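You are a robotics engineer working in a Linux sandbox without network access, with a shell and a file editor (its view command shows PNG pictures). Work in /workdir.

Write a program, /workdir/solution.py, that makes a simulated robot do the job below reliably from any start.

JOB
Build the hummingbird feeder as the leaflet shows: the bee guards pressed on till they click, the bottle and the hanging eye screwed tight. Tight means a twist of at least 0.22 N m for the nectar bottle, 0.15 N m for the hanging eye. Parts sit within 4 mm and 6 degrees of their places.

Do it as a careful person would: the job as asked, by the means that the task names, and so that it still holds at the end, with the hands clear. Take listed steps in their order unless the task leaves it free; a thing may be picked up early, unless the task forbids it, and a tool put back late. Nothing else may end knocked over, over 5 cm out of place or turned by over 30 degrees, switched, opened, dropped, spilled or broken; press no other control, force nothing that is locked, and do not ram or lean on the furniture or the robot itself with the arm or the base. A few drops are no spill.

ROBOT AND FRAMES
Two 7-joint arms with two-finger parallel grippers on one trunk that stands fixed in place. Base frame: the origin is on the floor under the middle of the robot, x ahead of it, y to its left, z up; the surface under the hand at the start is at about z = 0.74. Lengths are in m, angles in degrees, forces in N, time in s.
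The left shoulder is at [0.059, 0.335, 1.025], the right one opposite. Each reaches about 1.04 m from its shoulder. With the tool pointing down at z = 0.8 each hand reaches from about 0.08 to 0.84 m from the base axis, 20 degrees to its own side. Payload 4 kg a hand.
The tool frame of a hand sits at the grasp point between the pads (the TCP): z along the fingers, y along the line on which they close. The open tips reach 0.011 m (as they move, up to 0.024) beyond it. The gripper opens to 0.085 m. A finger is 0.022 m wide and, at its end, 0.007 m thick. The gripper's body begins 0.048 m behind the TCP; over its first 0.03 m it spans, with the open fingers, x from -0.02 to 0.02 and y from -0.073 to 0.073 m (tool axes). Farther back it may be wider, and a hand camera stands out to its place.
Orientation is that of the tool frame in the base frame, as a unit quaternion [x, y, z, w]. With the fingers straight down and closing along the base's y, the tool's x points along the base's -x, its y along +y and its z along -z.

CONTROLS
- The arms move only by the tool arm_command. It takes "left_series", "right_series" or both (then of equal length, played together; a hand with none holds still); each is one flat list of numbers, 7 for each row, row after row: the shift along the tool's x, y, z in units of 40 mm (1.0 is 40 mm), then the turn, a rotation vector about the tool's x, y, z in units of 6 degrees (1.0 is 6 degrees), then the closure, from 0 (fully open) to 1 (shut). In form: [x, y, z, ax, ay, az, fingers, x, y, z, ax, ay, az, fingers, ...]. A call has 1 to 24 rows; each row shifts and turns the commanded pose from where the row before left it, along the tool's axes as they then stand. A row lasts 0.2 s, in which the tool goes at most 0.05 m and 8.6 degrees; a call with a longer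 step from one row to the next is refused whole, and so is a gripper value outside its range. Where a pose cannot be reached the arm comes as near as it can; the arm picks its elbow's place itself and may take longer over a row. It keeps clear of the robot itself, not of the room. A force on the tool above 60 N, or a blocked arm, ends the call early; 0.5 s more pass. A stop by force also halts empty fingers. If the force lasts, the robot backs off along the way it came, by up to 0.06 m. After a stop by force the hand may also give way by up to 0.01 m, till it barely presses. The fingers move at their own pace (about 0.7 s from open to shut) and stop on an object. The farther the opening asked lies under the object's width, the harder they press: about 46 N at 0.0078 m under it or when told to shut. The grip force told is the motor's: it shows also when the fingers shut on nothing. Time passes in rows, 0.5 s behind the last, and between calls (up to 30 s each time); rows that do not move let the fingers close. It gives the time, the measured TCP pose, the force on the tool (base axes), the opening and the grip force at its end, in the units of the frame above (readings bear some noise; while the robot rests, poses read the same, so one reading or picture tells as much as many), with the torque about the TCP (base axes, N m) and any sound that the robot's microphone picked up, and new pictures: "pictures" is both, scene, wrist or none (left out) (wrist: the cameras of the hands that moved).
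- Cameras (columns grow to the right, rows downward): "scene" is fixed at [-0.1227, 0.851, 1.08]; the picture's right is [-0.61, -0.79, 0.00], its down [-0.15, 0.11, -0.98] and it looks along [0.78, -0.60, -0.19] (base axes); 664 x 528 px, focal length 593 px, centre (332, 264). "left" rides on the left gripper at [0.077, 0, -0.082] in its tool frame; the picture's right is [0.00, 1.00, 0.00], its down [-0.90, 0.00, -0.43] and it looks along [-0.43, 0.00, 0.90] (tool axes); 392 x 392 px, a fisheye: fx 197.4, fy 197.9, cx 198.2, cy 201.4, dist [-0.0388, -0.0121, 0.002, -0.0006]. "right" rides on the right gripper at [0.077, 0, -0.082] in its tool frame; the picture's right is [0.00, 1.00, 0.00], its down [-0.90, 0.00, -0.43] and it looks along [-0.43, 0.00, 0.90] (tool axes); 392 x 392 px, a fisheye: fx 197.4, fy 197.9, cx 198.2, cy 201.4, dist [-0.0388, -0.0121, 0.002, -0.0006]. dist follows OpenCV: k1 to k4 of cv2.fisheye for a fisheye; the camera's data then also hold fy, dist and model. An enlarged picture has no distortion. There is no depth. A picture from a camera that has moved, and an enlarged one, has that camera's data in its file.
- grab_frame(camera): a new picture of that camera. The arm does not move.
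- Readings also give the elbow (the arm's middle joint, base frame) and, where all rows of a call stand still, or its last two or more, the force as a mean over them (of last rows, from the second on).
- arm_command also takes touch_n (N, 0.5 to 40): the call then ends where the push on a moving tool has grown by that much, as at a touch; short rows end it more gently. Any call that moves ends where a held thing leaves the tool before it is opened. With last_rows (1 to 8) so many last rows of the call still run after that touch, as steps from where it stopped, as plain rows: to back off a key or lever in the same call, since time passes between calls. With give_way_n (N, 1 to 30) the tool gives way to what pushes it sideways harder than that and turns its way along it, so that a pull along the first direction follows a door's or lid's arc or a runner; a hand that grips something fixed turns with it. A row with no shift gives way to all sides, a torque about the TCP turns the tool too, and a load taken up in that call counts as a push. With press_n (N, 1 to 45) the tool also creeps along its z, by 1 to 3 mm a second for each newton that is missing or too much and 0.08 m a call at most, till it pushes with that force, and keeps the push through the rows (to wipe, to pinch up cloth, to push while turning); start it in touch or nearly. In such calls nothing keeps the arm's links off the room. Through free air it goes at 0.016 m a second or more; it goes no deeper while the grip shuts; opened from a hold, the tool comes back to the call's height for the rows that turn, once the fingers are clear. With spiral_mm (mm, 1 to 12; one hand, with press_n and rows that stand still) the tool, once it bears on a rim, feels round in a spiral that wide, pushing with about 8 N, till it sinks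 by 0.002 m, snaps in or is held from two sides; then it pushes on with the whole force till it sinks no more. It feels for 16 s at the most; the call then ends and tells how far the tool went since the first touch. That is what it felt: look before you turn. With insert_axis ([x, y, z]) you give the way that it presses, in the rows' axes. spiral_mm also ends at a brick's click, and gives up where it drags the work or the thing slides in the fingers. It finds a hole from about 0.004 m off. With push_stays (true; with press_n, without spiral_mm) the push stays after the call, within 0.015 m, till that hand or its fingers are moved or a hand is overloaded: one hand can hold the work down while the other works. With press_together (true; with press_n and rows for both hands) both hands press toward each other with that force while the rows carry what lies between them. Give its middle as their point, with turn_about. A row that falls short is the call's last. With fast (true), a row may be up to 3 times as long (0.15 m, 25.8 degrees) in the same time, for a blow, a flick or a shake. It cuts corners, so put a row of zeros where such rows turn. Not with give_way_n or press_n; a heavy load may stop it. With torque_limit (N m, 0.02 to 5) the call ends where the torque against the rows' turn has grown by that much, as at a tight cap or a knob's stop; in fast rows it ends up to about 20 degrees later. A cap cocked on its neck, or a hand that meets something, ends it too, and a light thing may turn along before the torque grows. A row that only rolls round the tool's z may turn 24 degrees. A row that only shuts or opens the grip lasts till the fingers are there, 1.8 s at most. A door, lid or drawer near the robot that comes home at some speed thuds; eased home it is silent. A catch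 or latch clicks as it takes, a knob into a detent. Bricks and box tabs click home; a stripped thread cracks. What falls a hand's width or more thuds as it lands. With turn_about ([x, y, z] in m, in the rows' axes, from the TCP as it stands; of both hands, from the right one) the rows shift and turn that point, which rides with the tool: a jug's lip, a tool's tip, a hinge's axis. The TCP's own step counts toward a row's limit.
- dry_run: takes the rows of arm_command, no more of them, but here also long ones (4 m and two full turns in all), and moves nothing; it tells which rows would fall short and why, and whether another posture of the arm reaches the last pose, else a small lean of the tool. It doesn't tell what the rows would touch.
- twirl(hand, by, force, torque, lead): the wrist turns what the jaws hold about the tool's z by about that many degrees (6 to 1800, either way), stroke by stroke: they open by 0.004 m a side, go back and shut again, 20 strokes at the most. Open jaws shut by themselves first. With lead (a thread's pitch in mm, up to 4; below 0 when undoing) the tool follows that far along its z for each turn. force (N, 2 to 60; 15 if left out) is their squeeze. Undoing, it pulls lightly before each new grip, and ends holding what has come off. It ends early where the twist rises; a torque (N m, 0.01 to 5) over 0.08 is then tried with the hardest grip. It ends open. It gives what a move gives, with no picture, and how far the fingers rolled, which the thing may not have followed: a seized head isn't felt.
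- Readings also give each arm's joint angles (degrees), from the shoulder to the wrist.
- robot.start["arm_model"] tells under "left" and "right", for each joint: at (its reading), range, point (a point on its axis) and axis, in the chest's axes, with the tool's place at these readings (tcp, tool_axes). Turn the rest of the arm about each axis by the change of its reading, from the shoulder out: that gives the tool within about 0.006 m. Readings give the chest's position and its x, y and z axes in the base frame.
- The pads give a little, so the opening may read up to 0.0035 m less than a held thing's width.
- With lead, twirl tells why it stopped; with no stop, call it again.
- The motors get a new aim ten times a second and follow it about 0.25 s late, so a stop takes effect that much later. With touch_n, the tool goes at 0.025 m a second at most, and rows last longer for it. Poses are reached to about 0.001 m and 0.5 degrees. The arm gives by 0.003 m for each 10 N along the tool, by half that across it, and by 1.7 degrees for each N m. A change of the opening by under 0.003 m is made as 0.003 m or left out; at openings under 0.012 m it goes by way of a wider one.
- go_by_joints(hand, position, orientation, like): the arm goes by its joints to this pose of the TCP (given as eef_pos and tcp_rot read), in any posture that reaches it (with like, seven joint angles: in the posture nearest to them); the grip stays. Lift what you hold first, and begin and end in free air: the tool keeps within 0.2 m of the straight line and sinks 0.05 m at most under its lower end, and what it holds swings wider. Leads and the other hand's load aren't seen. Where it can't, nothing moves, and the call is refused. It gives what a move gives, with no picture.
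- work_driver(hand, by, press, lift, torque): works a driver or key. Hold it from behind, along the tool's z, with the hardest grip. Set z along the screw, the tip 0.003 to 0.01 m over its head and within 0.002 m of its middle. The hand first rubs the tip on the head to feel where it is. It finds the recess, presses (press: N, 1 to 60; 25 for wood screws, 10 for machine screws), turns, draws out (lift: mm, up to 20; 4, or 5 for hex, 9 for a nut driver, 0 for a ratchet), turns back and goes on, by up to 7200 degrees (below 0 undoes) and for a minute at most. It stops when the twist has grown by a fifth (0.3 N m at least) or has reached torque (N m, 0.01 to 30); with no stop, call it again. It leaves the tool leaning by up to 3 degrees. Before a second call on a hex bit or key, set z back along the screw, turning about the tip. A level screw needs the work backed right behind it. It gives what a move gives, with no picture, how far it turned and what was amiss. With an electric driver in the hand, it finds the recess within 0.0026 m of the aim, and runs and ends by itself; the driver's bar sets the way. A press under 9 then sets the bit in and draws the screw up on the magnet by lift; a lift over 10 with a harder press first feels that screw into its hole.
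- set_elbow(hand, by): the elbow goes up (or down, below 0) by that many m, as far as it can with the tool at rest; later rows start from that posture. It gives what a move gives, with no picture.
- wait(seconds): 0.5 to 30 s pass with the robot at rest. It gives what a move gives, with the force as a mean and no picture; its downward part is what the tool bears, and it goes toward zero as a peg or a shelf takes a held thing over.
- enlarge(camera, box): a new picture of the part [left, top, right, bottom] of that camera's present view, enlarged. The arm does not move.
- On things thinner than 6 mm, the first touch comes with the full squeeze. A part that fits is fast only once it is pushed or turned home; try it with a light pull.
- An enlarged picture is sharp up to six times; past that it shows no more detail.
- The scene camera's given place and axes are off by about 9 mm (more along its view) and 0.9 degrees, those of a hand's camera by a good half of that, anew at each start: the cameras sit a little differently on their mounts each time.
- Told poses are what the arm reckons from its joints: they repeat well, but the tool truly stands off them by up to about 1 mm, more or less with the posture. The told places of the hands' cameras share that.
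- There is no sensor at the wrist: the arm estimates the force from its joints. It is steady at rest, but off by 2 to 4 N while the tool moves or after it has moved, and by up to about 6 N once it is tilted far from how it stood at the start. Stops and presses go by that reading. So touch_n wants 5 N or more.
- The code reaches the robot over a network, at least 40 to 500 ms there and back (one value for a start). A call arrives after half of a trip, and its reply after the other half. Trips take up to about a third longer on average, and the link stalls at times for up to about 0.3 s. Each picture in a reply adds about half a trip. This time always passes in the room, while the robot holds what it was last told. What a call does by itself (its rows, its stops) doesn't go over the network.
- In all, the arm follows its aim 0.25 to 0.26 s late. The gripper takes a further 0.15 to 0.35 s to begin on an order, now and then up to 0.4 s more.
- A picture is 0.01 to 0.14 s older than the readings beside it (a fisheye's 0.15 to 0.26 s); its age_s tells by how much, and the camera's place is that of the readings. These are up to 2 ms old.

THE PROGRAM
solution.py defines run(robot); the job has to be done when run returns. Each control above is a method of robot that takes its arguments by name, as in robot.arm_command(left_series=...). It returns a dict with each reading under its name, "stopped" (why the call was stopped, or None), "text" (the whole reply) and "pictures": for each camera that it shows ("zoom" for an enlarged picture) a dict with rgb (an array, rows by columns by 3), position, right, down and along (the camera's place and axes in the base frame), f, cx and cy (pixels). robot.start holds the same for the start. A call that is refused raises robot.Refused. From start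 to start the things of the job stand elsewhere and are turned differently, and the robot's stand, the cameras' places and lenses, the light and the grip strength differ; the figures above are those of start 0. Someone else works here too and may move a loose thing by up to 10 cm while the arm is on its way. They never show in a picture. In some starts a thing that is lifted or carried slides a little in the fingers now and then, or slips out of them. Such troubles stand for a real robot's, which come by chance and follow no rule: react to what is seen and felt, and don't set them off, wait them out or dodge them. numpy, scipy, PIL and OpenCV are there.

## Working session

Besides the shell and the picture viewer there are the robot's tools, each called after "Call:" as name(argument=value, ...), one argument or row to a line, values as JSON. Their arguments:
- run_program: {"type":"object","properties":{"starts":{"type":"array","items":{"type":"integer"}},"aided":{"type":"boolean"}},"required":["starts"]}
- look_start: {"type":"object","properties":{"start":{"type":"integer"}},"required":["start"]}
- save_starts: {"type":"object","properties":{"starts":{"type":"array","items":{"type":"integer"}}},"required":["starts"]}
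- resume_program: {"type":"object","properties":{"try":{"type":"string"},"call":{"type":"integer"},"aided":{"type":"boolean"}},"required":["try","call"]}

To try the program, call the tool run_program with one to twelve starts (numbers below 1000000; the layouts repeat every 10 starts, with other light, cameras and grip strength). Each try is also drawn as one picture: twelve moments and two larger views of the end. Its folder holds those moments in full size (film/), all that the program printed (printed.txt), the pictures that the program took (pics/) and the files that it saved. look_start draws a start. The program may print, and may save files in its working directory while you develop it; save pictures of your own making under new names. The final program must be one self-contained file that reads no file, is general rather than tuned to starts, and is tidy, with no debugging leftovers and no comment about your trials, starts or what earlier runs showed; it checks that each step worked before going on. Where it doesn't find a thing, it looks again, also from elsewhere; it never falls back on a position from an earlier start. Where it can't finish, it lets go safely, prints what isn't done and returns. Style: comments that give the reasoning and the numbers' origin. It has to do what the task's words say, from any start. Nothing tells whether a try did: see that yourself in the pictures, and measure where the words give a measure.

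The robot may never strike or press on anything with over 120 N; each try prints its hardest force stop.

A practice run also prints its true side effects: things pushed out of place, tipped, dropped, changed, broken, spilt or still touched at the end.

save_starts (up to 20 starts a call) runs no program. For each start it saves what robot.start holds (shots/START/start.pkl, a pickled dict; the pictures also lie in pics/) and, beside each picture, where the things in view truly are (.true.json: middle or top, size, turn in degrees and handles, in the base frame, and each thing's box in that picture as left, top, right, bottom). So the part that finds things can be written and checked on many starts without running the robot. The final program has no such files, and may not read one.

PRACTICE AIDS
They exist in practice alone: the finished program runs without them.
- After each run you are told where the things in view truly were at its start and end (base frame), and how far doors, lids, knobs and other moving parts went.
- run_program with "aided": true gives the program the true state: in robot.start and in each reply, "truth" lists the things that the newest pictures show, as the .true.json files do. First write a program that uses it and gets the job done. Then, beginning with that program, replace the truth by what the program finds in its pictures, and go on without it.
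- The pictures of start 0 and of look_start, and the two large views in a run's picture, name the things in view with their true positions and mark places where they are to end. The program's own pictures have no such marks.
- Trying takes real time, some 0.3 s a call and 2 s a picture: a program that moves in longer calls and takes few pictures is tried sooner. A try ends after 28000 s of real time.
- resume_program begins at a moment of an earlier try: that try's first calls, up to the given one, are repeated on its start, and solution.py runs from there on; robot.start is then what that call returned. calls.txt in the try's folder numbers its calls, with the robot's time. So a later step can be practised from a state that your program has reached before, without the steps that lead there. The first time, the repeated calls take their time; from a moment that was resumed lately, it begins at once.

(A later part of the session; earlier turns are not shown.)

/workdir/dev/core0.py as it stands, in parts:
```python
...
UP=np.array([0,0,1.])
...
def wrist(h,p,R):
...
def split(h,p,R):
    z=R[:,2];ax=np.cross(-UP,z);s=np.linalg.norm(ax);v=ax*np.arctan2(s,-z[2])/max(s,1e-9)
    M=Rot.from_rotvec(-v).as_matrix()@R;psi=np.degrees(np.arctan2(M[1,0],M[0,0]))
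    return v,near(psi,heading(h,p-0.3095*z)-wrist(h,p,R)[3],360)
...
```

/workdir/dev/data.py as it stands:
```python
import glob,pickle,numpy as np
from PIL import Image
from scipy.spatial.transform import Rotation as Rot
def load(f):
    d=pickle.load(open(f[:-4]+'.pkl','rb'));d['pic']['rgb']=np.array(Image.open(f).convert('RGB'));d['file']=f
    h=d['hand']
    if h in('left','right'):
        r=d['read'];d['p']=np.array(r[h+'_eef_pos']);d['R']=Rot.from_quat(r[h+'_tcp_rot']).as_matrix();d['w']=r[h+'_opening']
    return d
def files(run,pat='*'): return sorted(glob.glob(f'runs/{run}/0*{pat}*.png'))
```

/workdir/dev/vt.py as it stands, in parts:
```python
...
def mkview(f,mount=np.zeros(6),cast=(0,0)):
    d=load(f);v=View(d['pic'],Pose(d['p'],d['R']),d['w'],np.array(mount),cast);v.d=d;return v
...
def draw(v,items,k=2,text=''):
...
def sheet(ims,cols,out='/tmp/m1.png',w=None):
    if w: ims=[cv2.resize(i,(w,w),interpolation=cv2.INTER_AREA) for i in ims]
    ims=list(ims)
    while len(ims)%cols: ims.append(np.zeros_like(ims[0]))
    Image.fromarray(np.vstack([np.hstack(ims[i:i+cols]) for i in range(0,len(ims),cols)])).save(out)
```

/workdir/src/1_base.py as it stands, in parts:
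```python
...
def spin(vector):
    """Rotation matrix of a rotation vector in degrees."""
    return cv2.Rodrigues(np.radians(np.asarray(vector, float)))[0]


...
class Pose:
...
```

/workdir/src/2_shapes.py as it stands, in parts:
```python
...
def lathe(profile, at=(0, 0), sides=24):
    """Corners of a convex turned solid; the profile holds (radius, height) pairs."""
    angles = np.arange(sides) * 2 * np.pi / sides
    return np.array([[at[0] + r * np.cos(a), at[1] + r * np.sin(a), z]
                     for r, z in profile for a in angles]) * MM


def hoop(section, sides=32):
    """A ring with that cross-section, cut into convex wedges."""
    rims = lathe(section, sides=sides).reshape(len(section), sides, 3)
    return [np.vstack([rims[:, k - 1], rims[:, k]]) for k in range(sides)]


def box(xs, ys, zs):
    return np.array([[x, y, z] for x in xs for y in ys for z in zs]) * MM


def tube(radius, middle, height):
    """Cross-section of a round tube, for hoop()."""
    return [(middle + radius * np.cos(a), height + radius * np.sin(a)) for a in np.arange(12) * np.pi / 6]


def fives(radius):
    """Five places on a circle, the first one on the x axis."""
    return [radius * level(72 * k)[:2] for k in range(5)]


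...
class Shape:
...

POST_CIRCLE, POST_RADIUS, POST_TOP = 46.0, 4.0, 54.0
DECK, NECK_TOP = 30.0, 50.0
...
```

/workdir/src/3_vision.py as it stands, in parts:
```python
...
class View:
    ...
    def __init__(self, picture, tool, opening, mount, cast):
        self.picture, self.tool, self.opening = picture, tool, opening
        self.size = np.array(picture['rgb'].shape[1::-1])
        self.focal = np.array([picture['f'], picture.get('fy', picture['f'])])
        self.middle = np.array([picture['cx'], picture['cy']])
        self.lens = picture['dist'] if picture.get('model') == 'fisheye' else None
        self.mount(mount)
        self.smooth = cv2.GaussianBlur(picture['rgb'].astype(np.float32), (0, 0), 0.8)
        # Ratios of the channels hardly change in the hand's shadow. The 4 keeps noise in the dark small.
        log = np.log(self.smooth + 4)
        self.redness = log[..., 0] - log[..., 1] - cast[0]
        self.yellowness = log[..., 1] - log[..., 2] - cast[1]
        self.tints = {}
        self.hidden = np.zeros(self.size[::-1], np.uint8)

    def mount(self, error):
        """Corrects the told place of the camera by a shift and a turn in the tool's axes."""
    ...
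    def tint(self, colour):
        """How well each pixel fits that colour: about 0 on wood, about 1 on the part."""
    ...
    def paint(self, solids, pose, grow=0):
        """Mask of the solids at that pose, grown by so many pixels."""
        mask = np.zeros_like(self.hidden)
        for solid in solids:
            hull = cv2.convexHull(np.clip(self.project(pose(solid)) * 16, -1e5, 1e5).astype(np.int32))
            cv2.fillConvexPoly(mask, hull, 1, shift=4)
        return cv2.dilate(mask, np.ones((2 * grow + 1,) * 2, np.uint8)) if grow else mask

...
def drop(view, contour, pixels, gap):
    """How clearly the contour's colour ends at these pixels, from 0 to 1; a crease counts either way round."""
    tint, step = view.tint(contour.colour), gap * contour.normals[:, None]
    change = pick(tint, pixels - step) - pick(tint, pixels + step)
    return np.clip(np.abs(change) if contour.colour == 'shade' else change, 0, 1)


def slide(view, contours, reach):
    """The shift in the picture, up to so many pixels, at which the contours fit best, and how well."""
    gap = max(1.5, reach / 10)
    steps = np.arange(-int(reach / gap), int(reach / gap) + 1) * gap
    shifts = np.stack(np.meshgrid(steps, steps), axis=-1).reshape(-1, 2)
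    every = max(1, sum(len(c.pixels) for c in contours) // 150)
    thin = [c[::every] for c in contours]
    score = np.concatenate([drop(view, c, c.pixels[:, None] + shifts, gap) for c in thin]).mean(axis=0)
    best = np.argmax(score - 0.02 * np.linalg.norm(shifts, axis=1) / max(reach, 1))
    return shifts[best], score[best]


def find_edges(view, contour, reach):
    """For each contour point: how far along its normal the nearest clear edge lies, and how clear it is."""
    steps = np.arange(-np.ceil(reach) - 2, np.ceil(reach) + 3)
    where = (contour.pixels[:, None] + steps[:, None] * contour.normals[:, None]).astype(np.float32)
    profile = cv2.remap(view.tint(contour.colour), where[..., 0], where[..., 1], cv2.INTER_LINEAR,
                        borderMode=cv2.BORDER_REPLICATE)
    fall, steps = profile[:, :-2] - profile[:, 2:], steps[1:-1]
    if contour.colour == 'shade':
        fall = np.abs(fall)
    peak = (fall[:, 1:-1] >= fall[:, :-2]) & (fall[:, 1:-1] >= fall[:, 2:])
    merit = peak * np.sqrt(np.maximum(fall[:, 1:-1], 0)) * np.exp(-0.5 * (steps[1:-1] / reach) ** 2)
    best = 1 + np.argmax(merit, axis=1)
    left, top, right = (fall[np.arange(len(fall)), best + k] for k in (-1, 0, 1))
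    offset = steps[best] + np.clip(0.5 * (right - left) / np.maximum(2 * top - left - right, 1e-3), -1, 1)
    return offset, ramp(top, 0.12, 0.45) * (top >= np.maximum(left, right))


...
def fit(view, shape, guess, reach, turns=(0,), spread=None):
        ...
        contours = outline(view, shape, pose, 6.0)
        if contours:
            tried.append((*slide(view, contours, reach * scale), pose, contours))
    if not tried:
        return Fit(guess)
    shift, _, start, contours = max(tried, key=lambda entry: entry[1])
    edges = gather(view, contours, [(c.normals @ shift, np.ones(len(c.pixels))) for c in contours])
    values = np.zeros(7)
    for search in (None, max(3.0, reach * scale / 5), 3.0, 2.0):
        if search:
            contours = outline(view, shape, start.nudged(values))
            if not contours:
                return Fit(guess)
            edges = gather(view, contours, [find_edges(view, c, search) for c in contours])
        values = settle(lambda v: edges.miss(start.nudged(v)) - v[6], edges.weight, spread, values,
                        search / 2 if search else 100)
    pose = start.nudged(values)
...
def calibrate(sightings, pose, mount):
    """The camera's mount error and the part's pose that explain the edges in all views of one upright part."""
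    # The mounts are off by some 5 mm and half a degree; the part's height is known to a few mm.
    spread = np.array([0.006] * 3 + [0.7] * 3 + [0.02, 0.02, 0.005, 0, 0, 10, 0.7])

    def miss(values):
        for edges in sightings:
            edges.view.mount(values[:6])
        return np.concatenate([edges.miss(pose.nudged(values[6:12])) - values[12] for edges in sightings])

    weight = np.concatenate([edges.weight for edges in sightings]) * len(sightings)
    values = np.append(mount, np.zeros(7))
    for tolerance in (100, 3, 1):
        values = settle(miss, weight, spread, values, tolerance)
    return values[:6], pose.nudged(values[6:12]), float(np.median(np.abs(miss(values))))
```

View /tmp/m1.png

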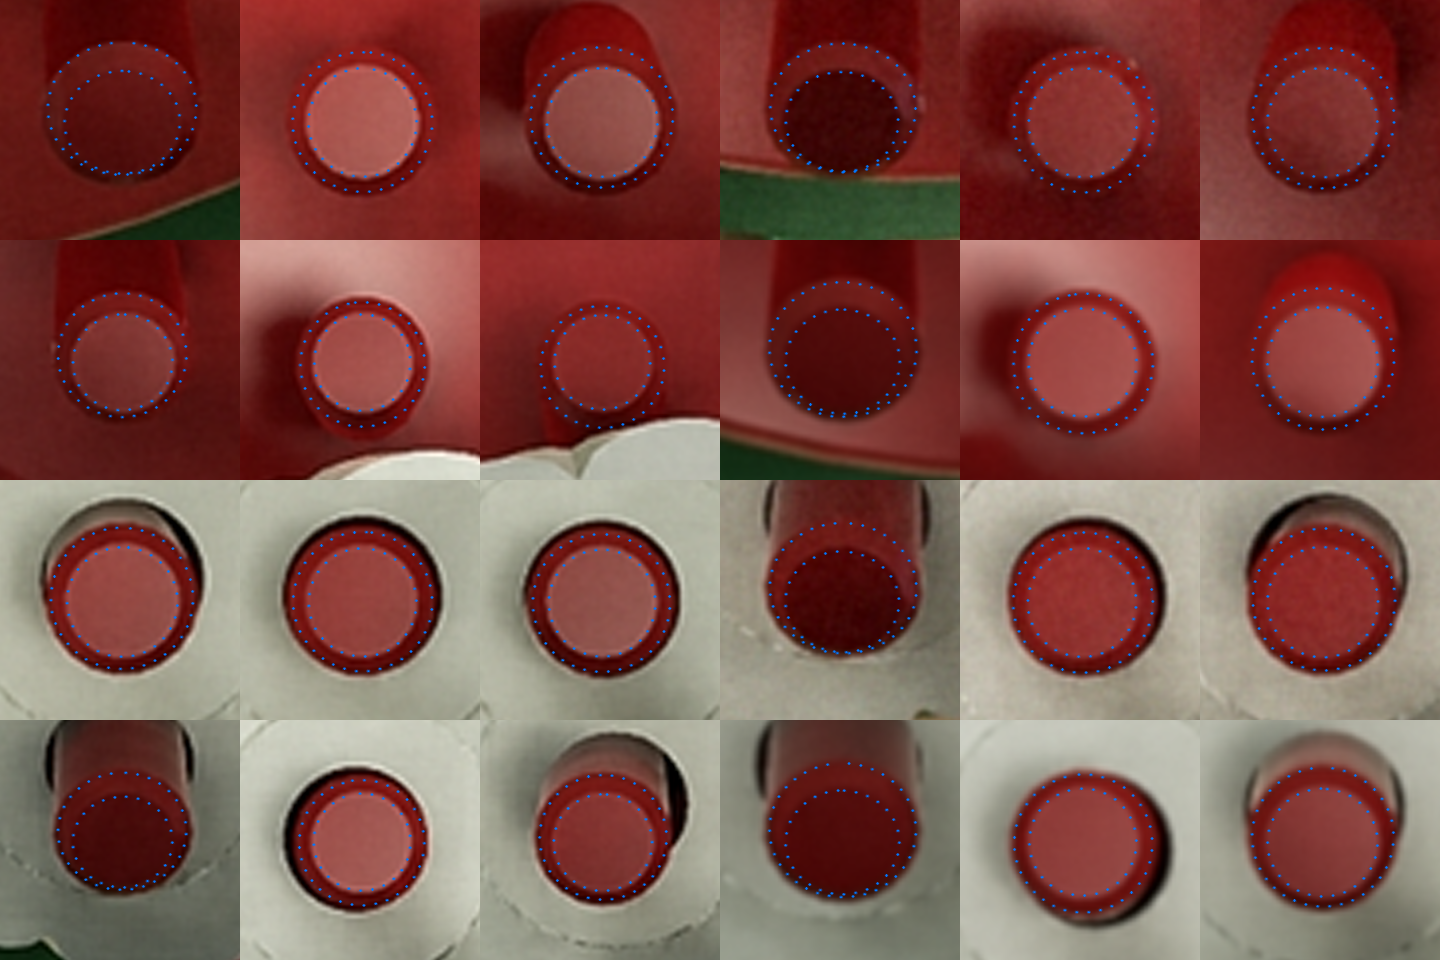

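```bash
cd /workdir; python3 - <<'E'
s=open('src/2_shapes.py').read()
s=s[:s.index('POST_CIRCLE, POST_RADIUS')]
s+='''def turned(solid, vector, at=(0, 0, 0)):
    return Pose(np.array(at) * MM, spin(vector))(solid)


TABLE = 0.74
POST_CIRCLE, POST_TOP = 0.046, 0.054
FLANGE, DECK, DECK_RADIUS, NECK_TOP = 0.008, 0.030, 0.066, 0.050
BOTTLE_SEAT, CAP_TOP, STUD_TOP = 0.036, 0.151, 0.181   # all heights over the table

POST = Shape({}, [(0, 0, 54, 3.0), (0, 0, 52.7, 3.9)])
NECK = Shape({}, [(0, 0, 50, 10.9), (0, 0, 50, 8.2)])
BASE = Shape({'red': [lathe([(73.9, 4), (73.9, 8)], sides=64), lathe([(66, 8), (66, 26), (65, 29), (62, 30)], sides=64)]},
             [(*at, 54, 3.0) for at in fives(46)] + NECK.creases, 72)
RING = Shape({'green': [lathe([(72.7, 0), (72.7, 14)], sides=48)] + hoop(tube(3.8, 97.8, 8), 40)
              + [turned(box((70, 97), (-4, 4), (4, 10)), UP * 72 * k) for k in range(5)]}, period=72)
GASKET = Shape({'black': hoop([(13.8, 0), (19.9, 0), (19.9, 6), (13.8, 6)])})
FLOWER = Shape({'white': [lathe([(9.6, 0), (9.6, 10)]), lathe([(15.4, 10.2), (12, 14)], sides=40)]
                + [lathe([(8.7, 11.15), (8.7, 14)], at) for at in fives(7.57)]}, [(0, 0, 14, 4.4)], 72)
GUARD = Shape({'yellow': [lathe([(7.6, 0), (7.6, 10.3), (7.1, 12), (4.3, 14), (1.5, 15)])]})
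STUD = Shape({'yellow': [lathe([(3, 135), (3, 144), (2.4, 145)], sides=16)]})
COLLAR = lathe([(22, 0), (22, 15.8)])
BOTTLE = Shape({'red': [COLLAR],
                'clear': [COLLAR, lathe([(12.7, 15.8), (29, 43.6), (29, 107.6), (27, 112), (20.5, 115)], sides=32)],
                'yellow': [lathe([(3, 115), (3, 145)], sides=12)]})
MOAT = Shape({'red': [lathe([(25, 0), (26.8, 20)], sides=40)]}, [(0, 0, 20, 23.65), (0, 0, 20, 7.95), (0, 0, 20, 3.6)])
EYE = Shape({'yellow': [lathe([(10.6, 0), (10.6, 9.3), (3, 14.6)])]
             + [turned(wedge, (0, 90, 0), (0, 0, 28)) for wedge in hoop(tube(2.6, 12.35, 0), 24)]}, period=180)


def fingertip(opening):
    """How far the tips stand beyond the TCP; the fingers swing on links 57 mm long."""
    return np.sqrt(0.05715 ** 2 - (min(opening, 0.086) / 2 - 0.0049) ** 2) - 0.0326


def hand_boxes(opening):
    """The fingers and their links at that opening, as (x range, y range, z range) in mm in the tool's frame."""
    y, z = opening / 2 / MM, fingertip(opening) / MM
    finger = [((-11, 11), (y, y + 7.5), (z - 38, z)),
              ((-13.5, 13.5), (y + 7, y + 14), (z - 40, z - 13)),
              ((-19.5, 19.5), (y + 1, y + 31), (z - 60, z - 38)),
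              ((-19.5, 19.5), (0, 73 if opening > 0.04 else 65), (-95, max(z - 60, -48) if opening < 0.04 else -56))]
    return finger + [(xs, (-ys[1], -ys[0]), zs) for xs, ys, zs in finger] + [((-37, 37), (-43, 43), (-145, -72))]


# Out of the camera's sight: the camera with its bracket, the plug opposite, and the wrist.
WRIST_BOXES = [((55, 99), (-22, 22), (-110, -66)), ((-66, -30), (-25, 25), (-140, -85)),
               ((30, 87), (-45, 45), (-185, -110)), ((-48, 48), (-48, 48), (-340, -145))]
'''
open('src/2_shapes.py','w').write(s)
s=open('src/3_vision.py').read()
s=s.replace('''        self.hidden = np.zeros(self.size[::-1], np.uint8)
''','''        self.hidden = np.zeros(self.size[::-1], np.uint8)
        self.hidden = self.paint([box(*ranges) for ranges in hand_boxes(opening)], tool, 2)
''')
open('src/3_vision.py','w').write(s)
E
cat > /tmp/a.py <<'E'
import sys;sys.path.insert(0,'dev')
from vt import *
M=pickle.load(open('dev/mounts2.pkl','rb'));ims=[]
for n in '015 020 041 049 055 061 062 073 074 081 091 053'.split():
    for s in (41,):
        v=mkview(glob.glob(f'runs/011_start{s}/{n}*.png')[0],M[(s,'left')]);v.picture['rgb']=(255*(v.picture['rgb']/255)**0.55).astype(np.uint8);ims.append(draw(v,[],1))
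for f in ['runs/010_start20/007_nectar bottle_hover.png','runs/010_start20/008_nectar bottle_grip.png','runs/010_start20/049_ant moat_grip.png']:
    v=mkview(f);v.picture['rgb']=(255*(v.picture['rgb']/255)**0.55).astype(np.uint8);ims.append(draw(v,[],1))
sheet(ims,5)
E
python3 /tmp/a.py
```

```text
(no output)
```

View /tmp/m1.png

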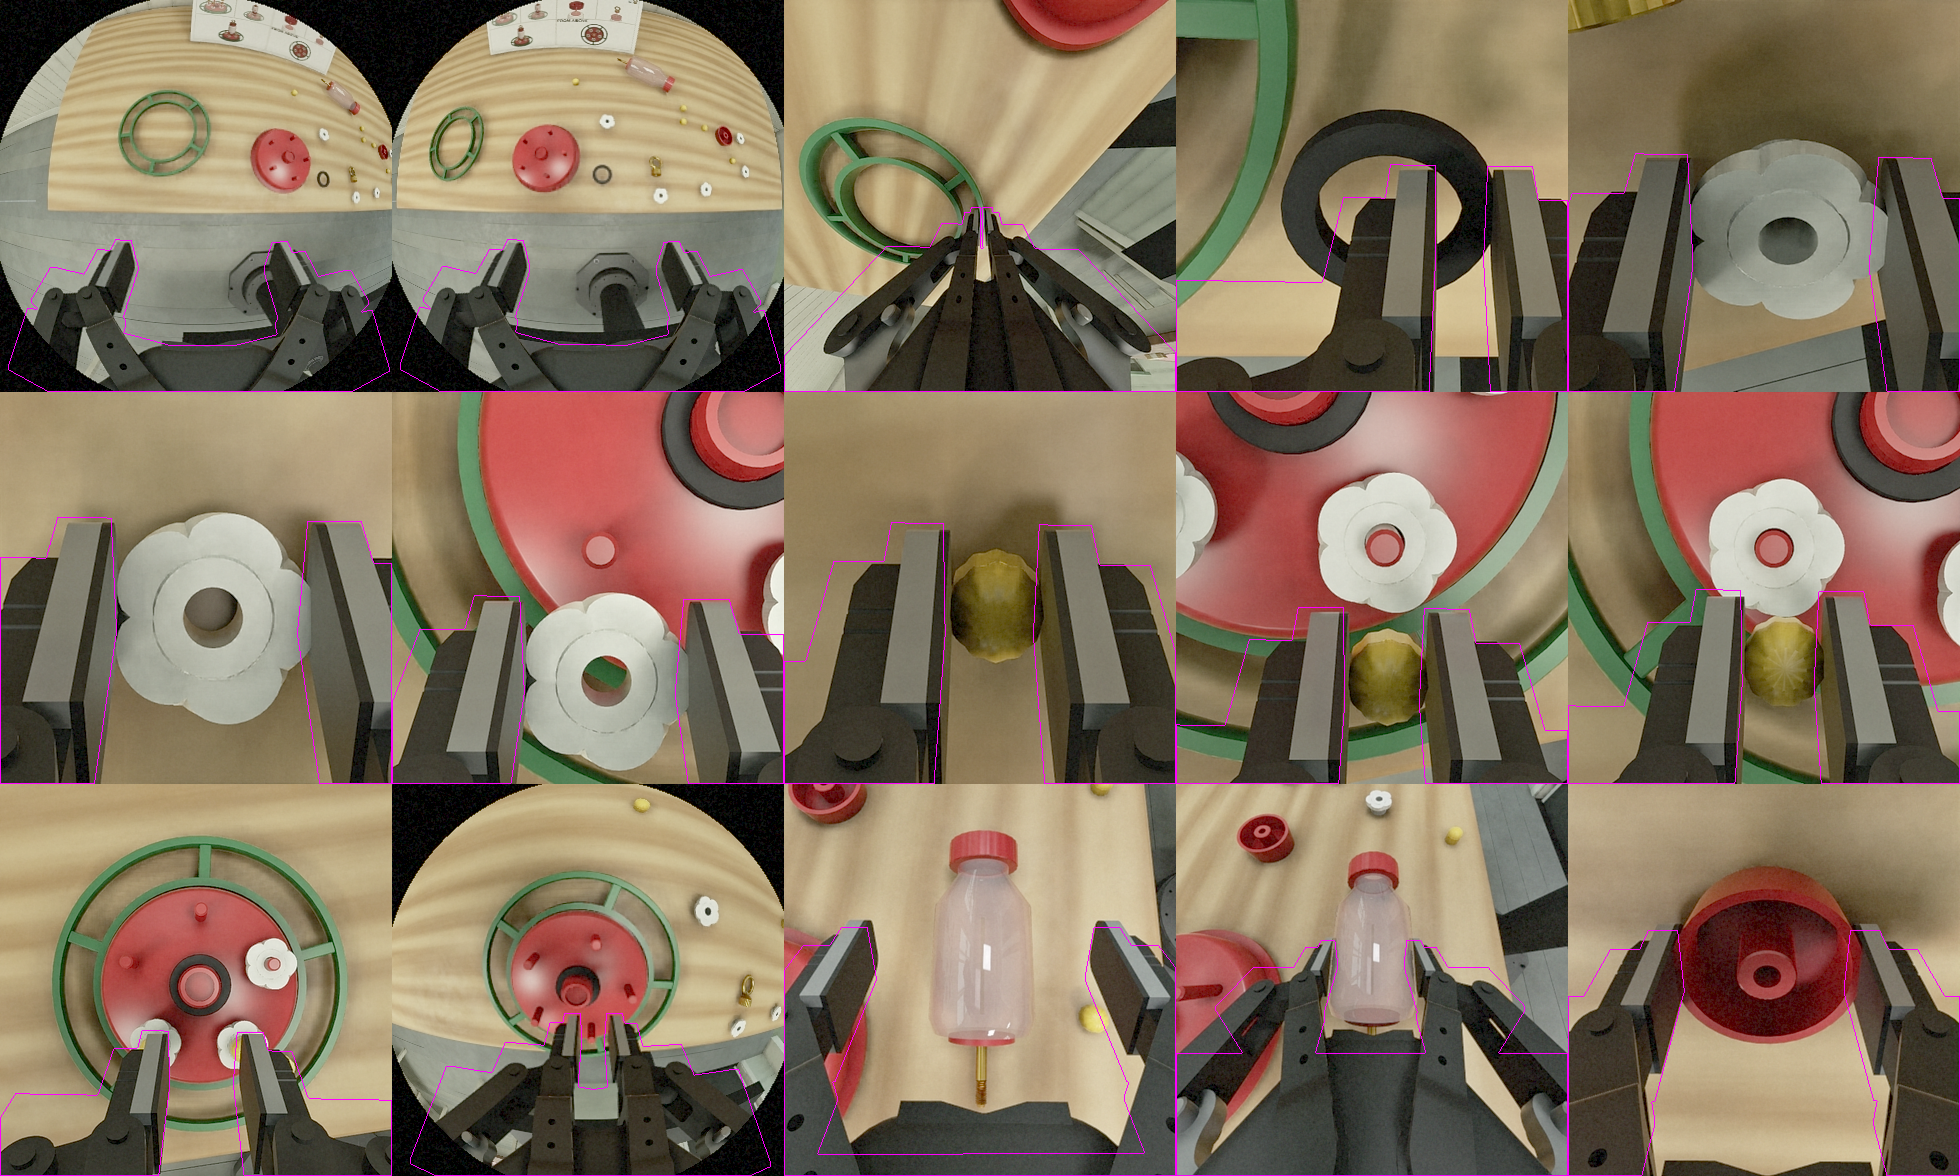

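```bash
cd /workdir; python3 - <<'E'
s=open('src/2_shapes.py').read()
a=s.index('def hand_boxes');b=s.index('# Out of the camera')
s=s[:a]+'''def hand_boxes(opening):
    """The fingers, their links and the palm at that opening, as (x, y, z) ranges in mm in the tool's frame."""
    y, z = opening / 2 / MM, fingertip(opening) / MM
    finger = [((-11, 11), (y + 0.5, y + 7.5), (z - 38, z)),
              ((-13.5, 13.5), (y + 7, y + 14), (z - 40, z - 13)),
              ((-19.5, 19.5), (y + 2, y + 31), (-50, z - 38))]
    wide = 64 + y / 4.7
    return (finger + [(xs, (-ys[1], -ys[0]), zs) for xs, ys, zs in finger]
            + [((-20, 20), (-wide, wide), (-95, -48)), ((-37, 37), (-43, 43), (-145, -78))])


'''+s[b:]
open('src/2_shapes.py','w').write(s)
s=open('src/3_vision.py').read()
s=s.replace('''        self.hidden = np.zeros(self.size[::-1], np.uint8)
        self.hidden = self.paint([box(*ranges) for ranges in hand_boxes(opening)], tool, 2)
''','''        self.hidden = self.paint([box(*ranges) for ranges in hand_boxes(opening)], tool, 1)
''')
s=s.replace("mask = np.zeros_like(self.hidden)","mask = np.zeros(self.size[::-1], np.uint8)")
a=s.index('def slide');b=s.index('def find_edges')
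s=s[:a]+'''def slide(view, contours, reach):
    """The shift in the picture, up to so many pixels, at which the contours fit best, and how well."""
    every = max(1, sum(len(c.pixels) for c in contours) // 150)
    thin = [c[::every] for c in contours]
    shift = np.zeros(2)
    while True:   # from coarse to fine
        gap = max(1.2, reach / 10)
        steps = np.arange(-int(reach / gap), int(reach / gap) + 1) * gap
        shifts = np.stack(np.meshgrid(steps, steps), axis=-1).reshape(-1, 2)
        score = np.concatenate([drop(view, c, c.pixels[:, None] + shift + shifts, max(gap, 1.5)) for c in thin]).mean(0)
        best = np.argmax(score - 0.02 * np.linalg.norm(shifts, axis=1) / max(reach, 1))
        shift, reach = shift + shifts[best], 2 * gap
        if gap < 1.6:
            return shift, score[best]


'''+s[b:]
s=s.replace('''    for search in (None, max(3.0, reach * scale / 5), 3.0, 2.0):''','''    # A part that may turn can be off by some degrees yet, which moves its far ends most.
    first = 2.5 + (0.07 * np.ptp(edges.pixels, axis=0).max() / 2 if spread[3:6].any() else 0)
    for search in (None, first, (first + 2) / 2, 2.0):''')
s=s.replace('''    # The mounts are off by some 5 mm and half a degree; the part's height is known to a few mm.
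    spread = np.array([0.006] * 3 + [0.7] * 3 + [0.02, 0.02, 0.005, 0, 0, 10, 0.7])''','''    # The mounts are off by some 5 mm and half a degree; the part stands on the table.
    spread = np.array([0.006] * 3 + [0.7] * 3 + [0.02, 0.02, 0, 0, 0, 10, 0.7])''')
open('src/3_vision.py','w').write(s.rstrip()+'\n')
E
cat > /tmp/a.py <<'E'
import sys;sys.path.insert(0,'dev')
from vt import *
M=pickle.load(open('dev/mounts2.pkl','rb'));ims=[]
for s,n in ((41,'024'),(41,'021'),(44,'023'),(47,'023'),(46,'022')):
    f=sorted(glob.glob(f'runs/011_start{s}/*sv_tile.png'))[{'021':8,'022':9,'023':10,'024':11}[n]]
    v=mkview(f,M[(s,'left')]);ims.append(v.picture['rgb'])
    o=np.zeros_like(v.picture['rgb'])
    for c,col in dict(wood=(90,60,20),clear=(255,150,255),white=(255,255,255),red=(255,0,0),yellow=(255,255,0),green=(0,255,0),black=(0,0,255)).items(): o[v.tint(c)>0.5]=col
    ims.append(o)
sheet(ims,4)
E
python3 /tmp/a.py
```

```text
(no output)
```

View /tmp/m1.png

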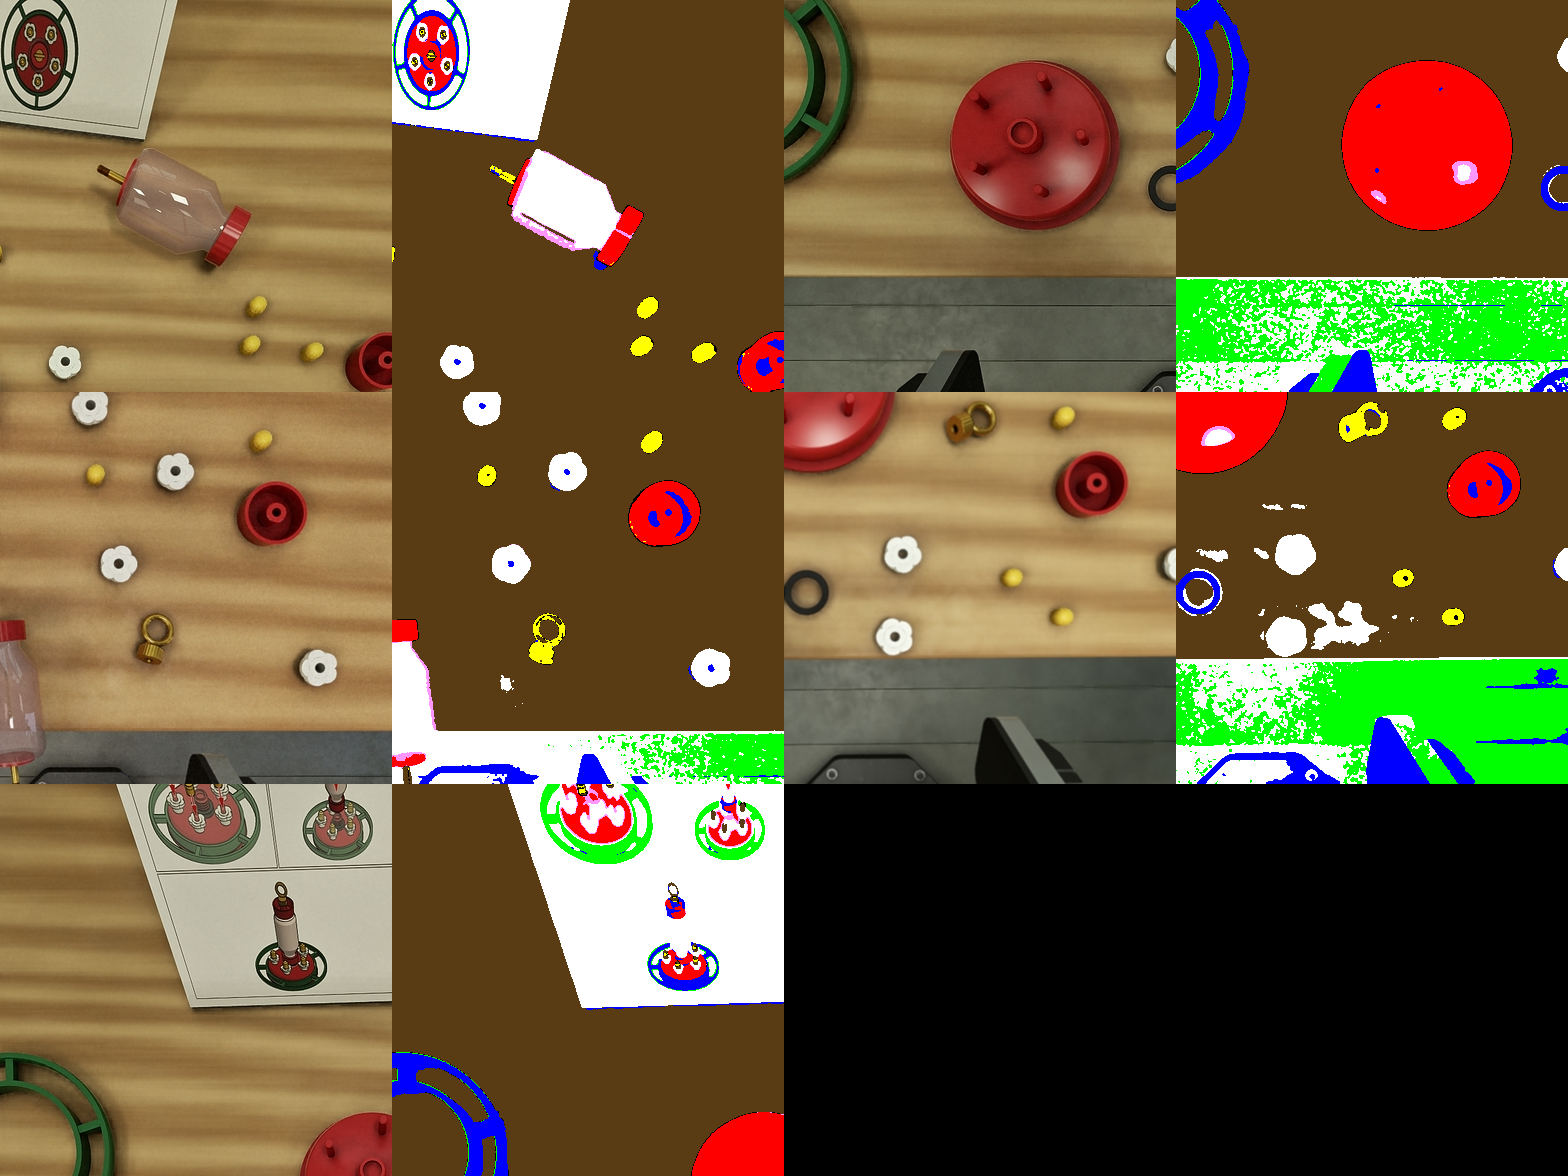

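```bash
cd /workdir; grep -l dry_run dev/*.py runs/*/calls.txt | head; grep -h -i -B1 -A3 "dry\|would" runs/00[234]*/printed.txt | cut -c1-400 | head -30; grep -h "out of reach" runs/011*/log.txt | cut -c1-420 | head -5; grep -h "model" runs/011_start41/log.txt | cut -c1-150 | head -60
```

```text
dev/probe1.py
runs/003_start0/calls.txt
[0.5496 0.2496 0.9998]
dry_run real 0.46 clock None None
{'stopped': None, 'text': 'every row is in reach', 'every row is in reach': '', 'truth': [{'name': 'feeder base', 'centre': [0.72, 0.257, 0.767], 'size': [0.148, 0.148, 0.054], 'yaw': 91.0, 'tilt': 0, 'foot_top_z': [0.74, 0.794]}, {'name': 'perch ring', 'centre': [0.74, 0.492, 0.747], 'size': [0.203, 0.203, 0.014], 'yaw': -136.0, 'tilt': 0, 'foot_top_z': [0.74, 0.754]}, {'name': 'gasket', 'centre'
dry_run real 1.13 clock None None
{'stopped': None, 'text': 'left hand would fall short: row 1 (row 1: joint 6, 7 at its end (1 is at the shoulder); short by 0.002 m and 121.0 degrees; another posture of the arm reaches the last pose)', 'left hand would fall short': 'row 1 (row 1: joint 6, 7 at its end (1 is at the shoulder); short by 0.002 m and 121.0 degrees; another posture of the arm reaches the last pose)', 'truth': [{'name':
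dry_run real 1.06 clock None None
{'stopped': None, 'text': 'left hand would fall short: row 1 (row 1: joint 4 at its end (1 is at the shoulder); short by 0.094 m and 0.0 degrees; no clear posture reaches the last pose from here; it does with the tool turned by [0.0, -30.0, 0.0] degrees about the base axes)', 'left hand would fall short': 'row 1 (row 1: joint 4 at its end (1 is at the shoulder); short by 0.094 m and 0.0 degrees; n
arm_command real 8.77 clock 7.9 None
  err mm [-0.3 -0.5  0.3] deg [0.   0.16 0.16] [-3.6, 29.2, -20.9, 78.2, 10.2, 74.4, 72.6] [-1.1, -0.4, -0.1] [-0.01, -0.35, 0.02] 0.0852
arm_command real 6.99 clock 11.0 None
[39.3] cal r p=[0.6229,-0.2547,0.8348] e=[0.0,0.0,0.0] [0.0,0.0,0.0] F=[0.0,-0.5,0.2] T=[-0.14,0.04,-0.01] w=0.0853 gf=0.1 q7=-175.1  ['right hand out of reach, approached as far as the arm can: row 1 (row 1: joint 7 at its end (1 is at the shoulder); short by 0.001 m and 4.0 degrees)']
[40.7] top hanging eye r p=[0.623,-0.254,0.8484] e=[0.0,0.0,0.0] [0.0,0.0,0.0] F=[-1.1,-0.8,0.5] T=[-0.01,-0.18,-0.14] w=0.0853 gf=0.1 q7=-175.7  ['right hand out of reach, approached as far as the arm can: row 1 (row 1: joint 7 at its end (1 is at the shoulder); short by 0.021 m and 1.0 degrees)']
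[37.7] cal r p=[0.6275,-0.0952,0.8235] e=[0.0,0.0,0.0] [0.0,0.0,0.0] F=[-0.6,-0.5,1.6] T=[0.44,-0.19,0.17] w=0.0853 gf=0.1 q7=-175.1  ['right hand out of reach, approached as far as the arm can: row 5 (row 5: joint 6, 7 at its end (1 is at the shoulder); short by 0.001 m and 8.0 degrees)']
[97.4] cal l p=[0.636,0.148,0.8336] e=[0.0,0.0,0.0] [0.0,0.0,0.0] F=[0.2,-0.5,-1.5] T=[0.27,0.06,0.1] w=0.0853 gf=0.2 q7=175.4  ['left hand out of reach, approached as far as the arm can: row 1 (row 1: joint 7 at its end (1 is at the shoulder); short by 0.001 m and 8.0 degrees)']
[98.3] top nectar bottle l p=[0.6353,0.1482,0.8382] e=[0.0,0.0,0.0] [0.0,0.0,0.0] F=[0.0,-0.2,-1.4] T=[0.2,0.01,-0.05] w=0.0853 gf=0.1 q7=175.7  ['left hand out of reach, approached as far as the arm can: row 1 (row 1: joint 7 at its end (1 is at the shoulder); short by 0.032 m and 0.0 degrees)']
    model [  0.39 -37.33   8.58  48.25] true [21.5, 29.6, 5.2, 119.2, 17.4, 7.0, -28.4]
    model [ 0.58  0.   57.35 84.07] true [12.3, 44.6, 13.6, 78.7, -10.9, 58.1, -75.2]
    model [ 0.58 -0.   57.27 -7.07] true [-5.8, 46.4, -8.1, 76.6, 7.0, 57.4, 2.8]
    model [  0.58  -0.    57.35 -84.07] true [-8.5, 48.1, -28.8, 77.6, 24.5, 60.5, 67.0]
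    model [   0.34 -180.     16.42  180.  ] true [-1.4, 33.3, -4.2, 122.5, -150.4, 7.1, -165.0]
    model [ 0.5   0.   19.88 -0.  ] true [45.6, 52.8, 60.6, 96.9, -74.6, 46.1, 56.8]
    model [ 0.44  0.   12.03  0.  ] true [48.0, 47.0, 60.4, 110.3, -79.3, 41.1, 67.6]
    model [ 0.44  0.   64.91 -9.55] true [36.1, 26.6, 94.6, 109.4, -27.7, 74.8, 46.7]
    model [  0.5  -11.29  20.39  19.04] true [1.0, 41.6, -13.3, 94.6, 12.8, 20.3, -0.8]
    model [ 0.7  -0.   78.98 84.24] true [11.3, 65.7, -31.2, 38.1, 28.5, 81.0, 74.4]
    model [ 0.7  -0.   79.85 -5.81] true [20.5, 65.5, -16.2, 35.9, 14.9, 79.8, -10.7]
    model [  0.7   -0.    78.98 -84.24] true [17.2, 62.6, -3.5, 39.2, 3.2, 78.2, -85.0]
    model [   0.46 -180.      0.96  180.  ] true [19.4, 41.9, 0.9, 104.4, 34.2, -1.5, -34.2]
    model [ 0.49  0.   18.02 -0.  ] true [18.5, 40.6, -18.6, 98.1, 34.8, 20.7, -29.8]
    model [ 0.7   0.   57.69  0.  ] true [15.4, 63.6, -24.8, 35.3, 25.6, 59.3, -8.3]
    model [ 0.42 -0.    9.38  0.  ] true [13.2, 34.0, -11.7, 112.2, 34.1, 11.0, -31.4]
    model [ 0.61 -0.   34.61  0.  ] true [0.8, 54.8, -21.9, 67.2, 28.2, 37.3, -17.3]
    model [ 0.43 -0.   16.93  0.  ] true [-4.9, 30.2, -19.2, 109.2, 29.6, 19.0, -26.1]
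    model [ 0.5  -0.   24.23  0.  ] true [-26.3, 37.4, -17.6, 94.4, 24.5, 26.3, -19.9]
    model [ 0.56  0.   52.61 79.95] true [-34.6, 53.0, -40.3, 80.6, 36.8, 59.9, 53.6]
    model [ 0.55 -0.   52.55 18.92] true [-0.1, 47.6, -33.4, 84.3, 29.0, 56.7, -2.6]
    model [  0.58   0.    53.72 -23.5 ] true [11.6, 52.8, -21.9, 75.5, 20.7, 55.7, -37.5]
    model [  0.59  -0.    57.23 -11.05] true [-1.6, 50.7, -23.3, 74.1, 20.4, 59.5, -24.8]
    model [  0.6   -0.    56.75 -14.79] true [22.0, 54.6, -25.6, 71.1, 24.1, 59.5, -30.6]
    model [ 0.52  0.   49.    0.  ] true [-4.8, 43.9, -26.9, 89.9, 23.4, 52.0, -18.6]
    model [  0.52 -22.61  13.21  30.86] true [26.7, 49.9, -21.3, 90.4, 38.8, 14.9, -22.4]
    model [   0.37  180.      4.16 -180.  ] true [8.6, 32.0, 4.2, 122.2, 32.7, -4.8, -32.9]
    model [ 0.58 -5.72 32.23 13.25] true [2.9, 54.4, -28.4, 77.1, 33.8, 35.9, -14.7]
    model [ 0.46 -0.   19.74  0.  ] true [-0.8, 38.8, -21.5, 103.1, 34.3, 23.9, -29.6]
    model [ 0.65 -0.   40.53  0.  ] true [1.7, 62.8, -24.6, 56.1, 30.5, 43.4, -16.0]
    model [ 0.4   0.    9.48 -0.  ] true [1.5, 32.8, -13.3, 115.9, 36.1, 11.5, -33.6]
    model [ 0.62  0.   26.46 -0.  ] true [21.6, 60.4, -21.8, 65.3, 35.1, 30.0, -22.6]
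    model [   0.37  180.      3.93 -180.  ] true [8.7, 32.4, 3.7, 121.2, 35.4, -3.4, -35.1]
    model [ 0.64 -0.   26.71  0.  ] true [34.5, 63.3, -20.7, 59.5, 33.3, 29.8, -20.7]
    model [   0.41  180.      2.9  -180.  ] true [15.7, 36.4, 4.1, 115.2, 32.9, -3.9, -34.1]
    model [ 0.45  0.   21.45  0.  ] true [-3.6, 29.2, -16.5, 105.1, 21.3, 23.2, -18.4]
```

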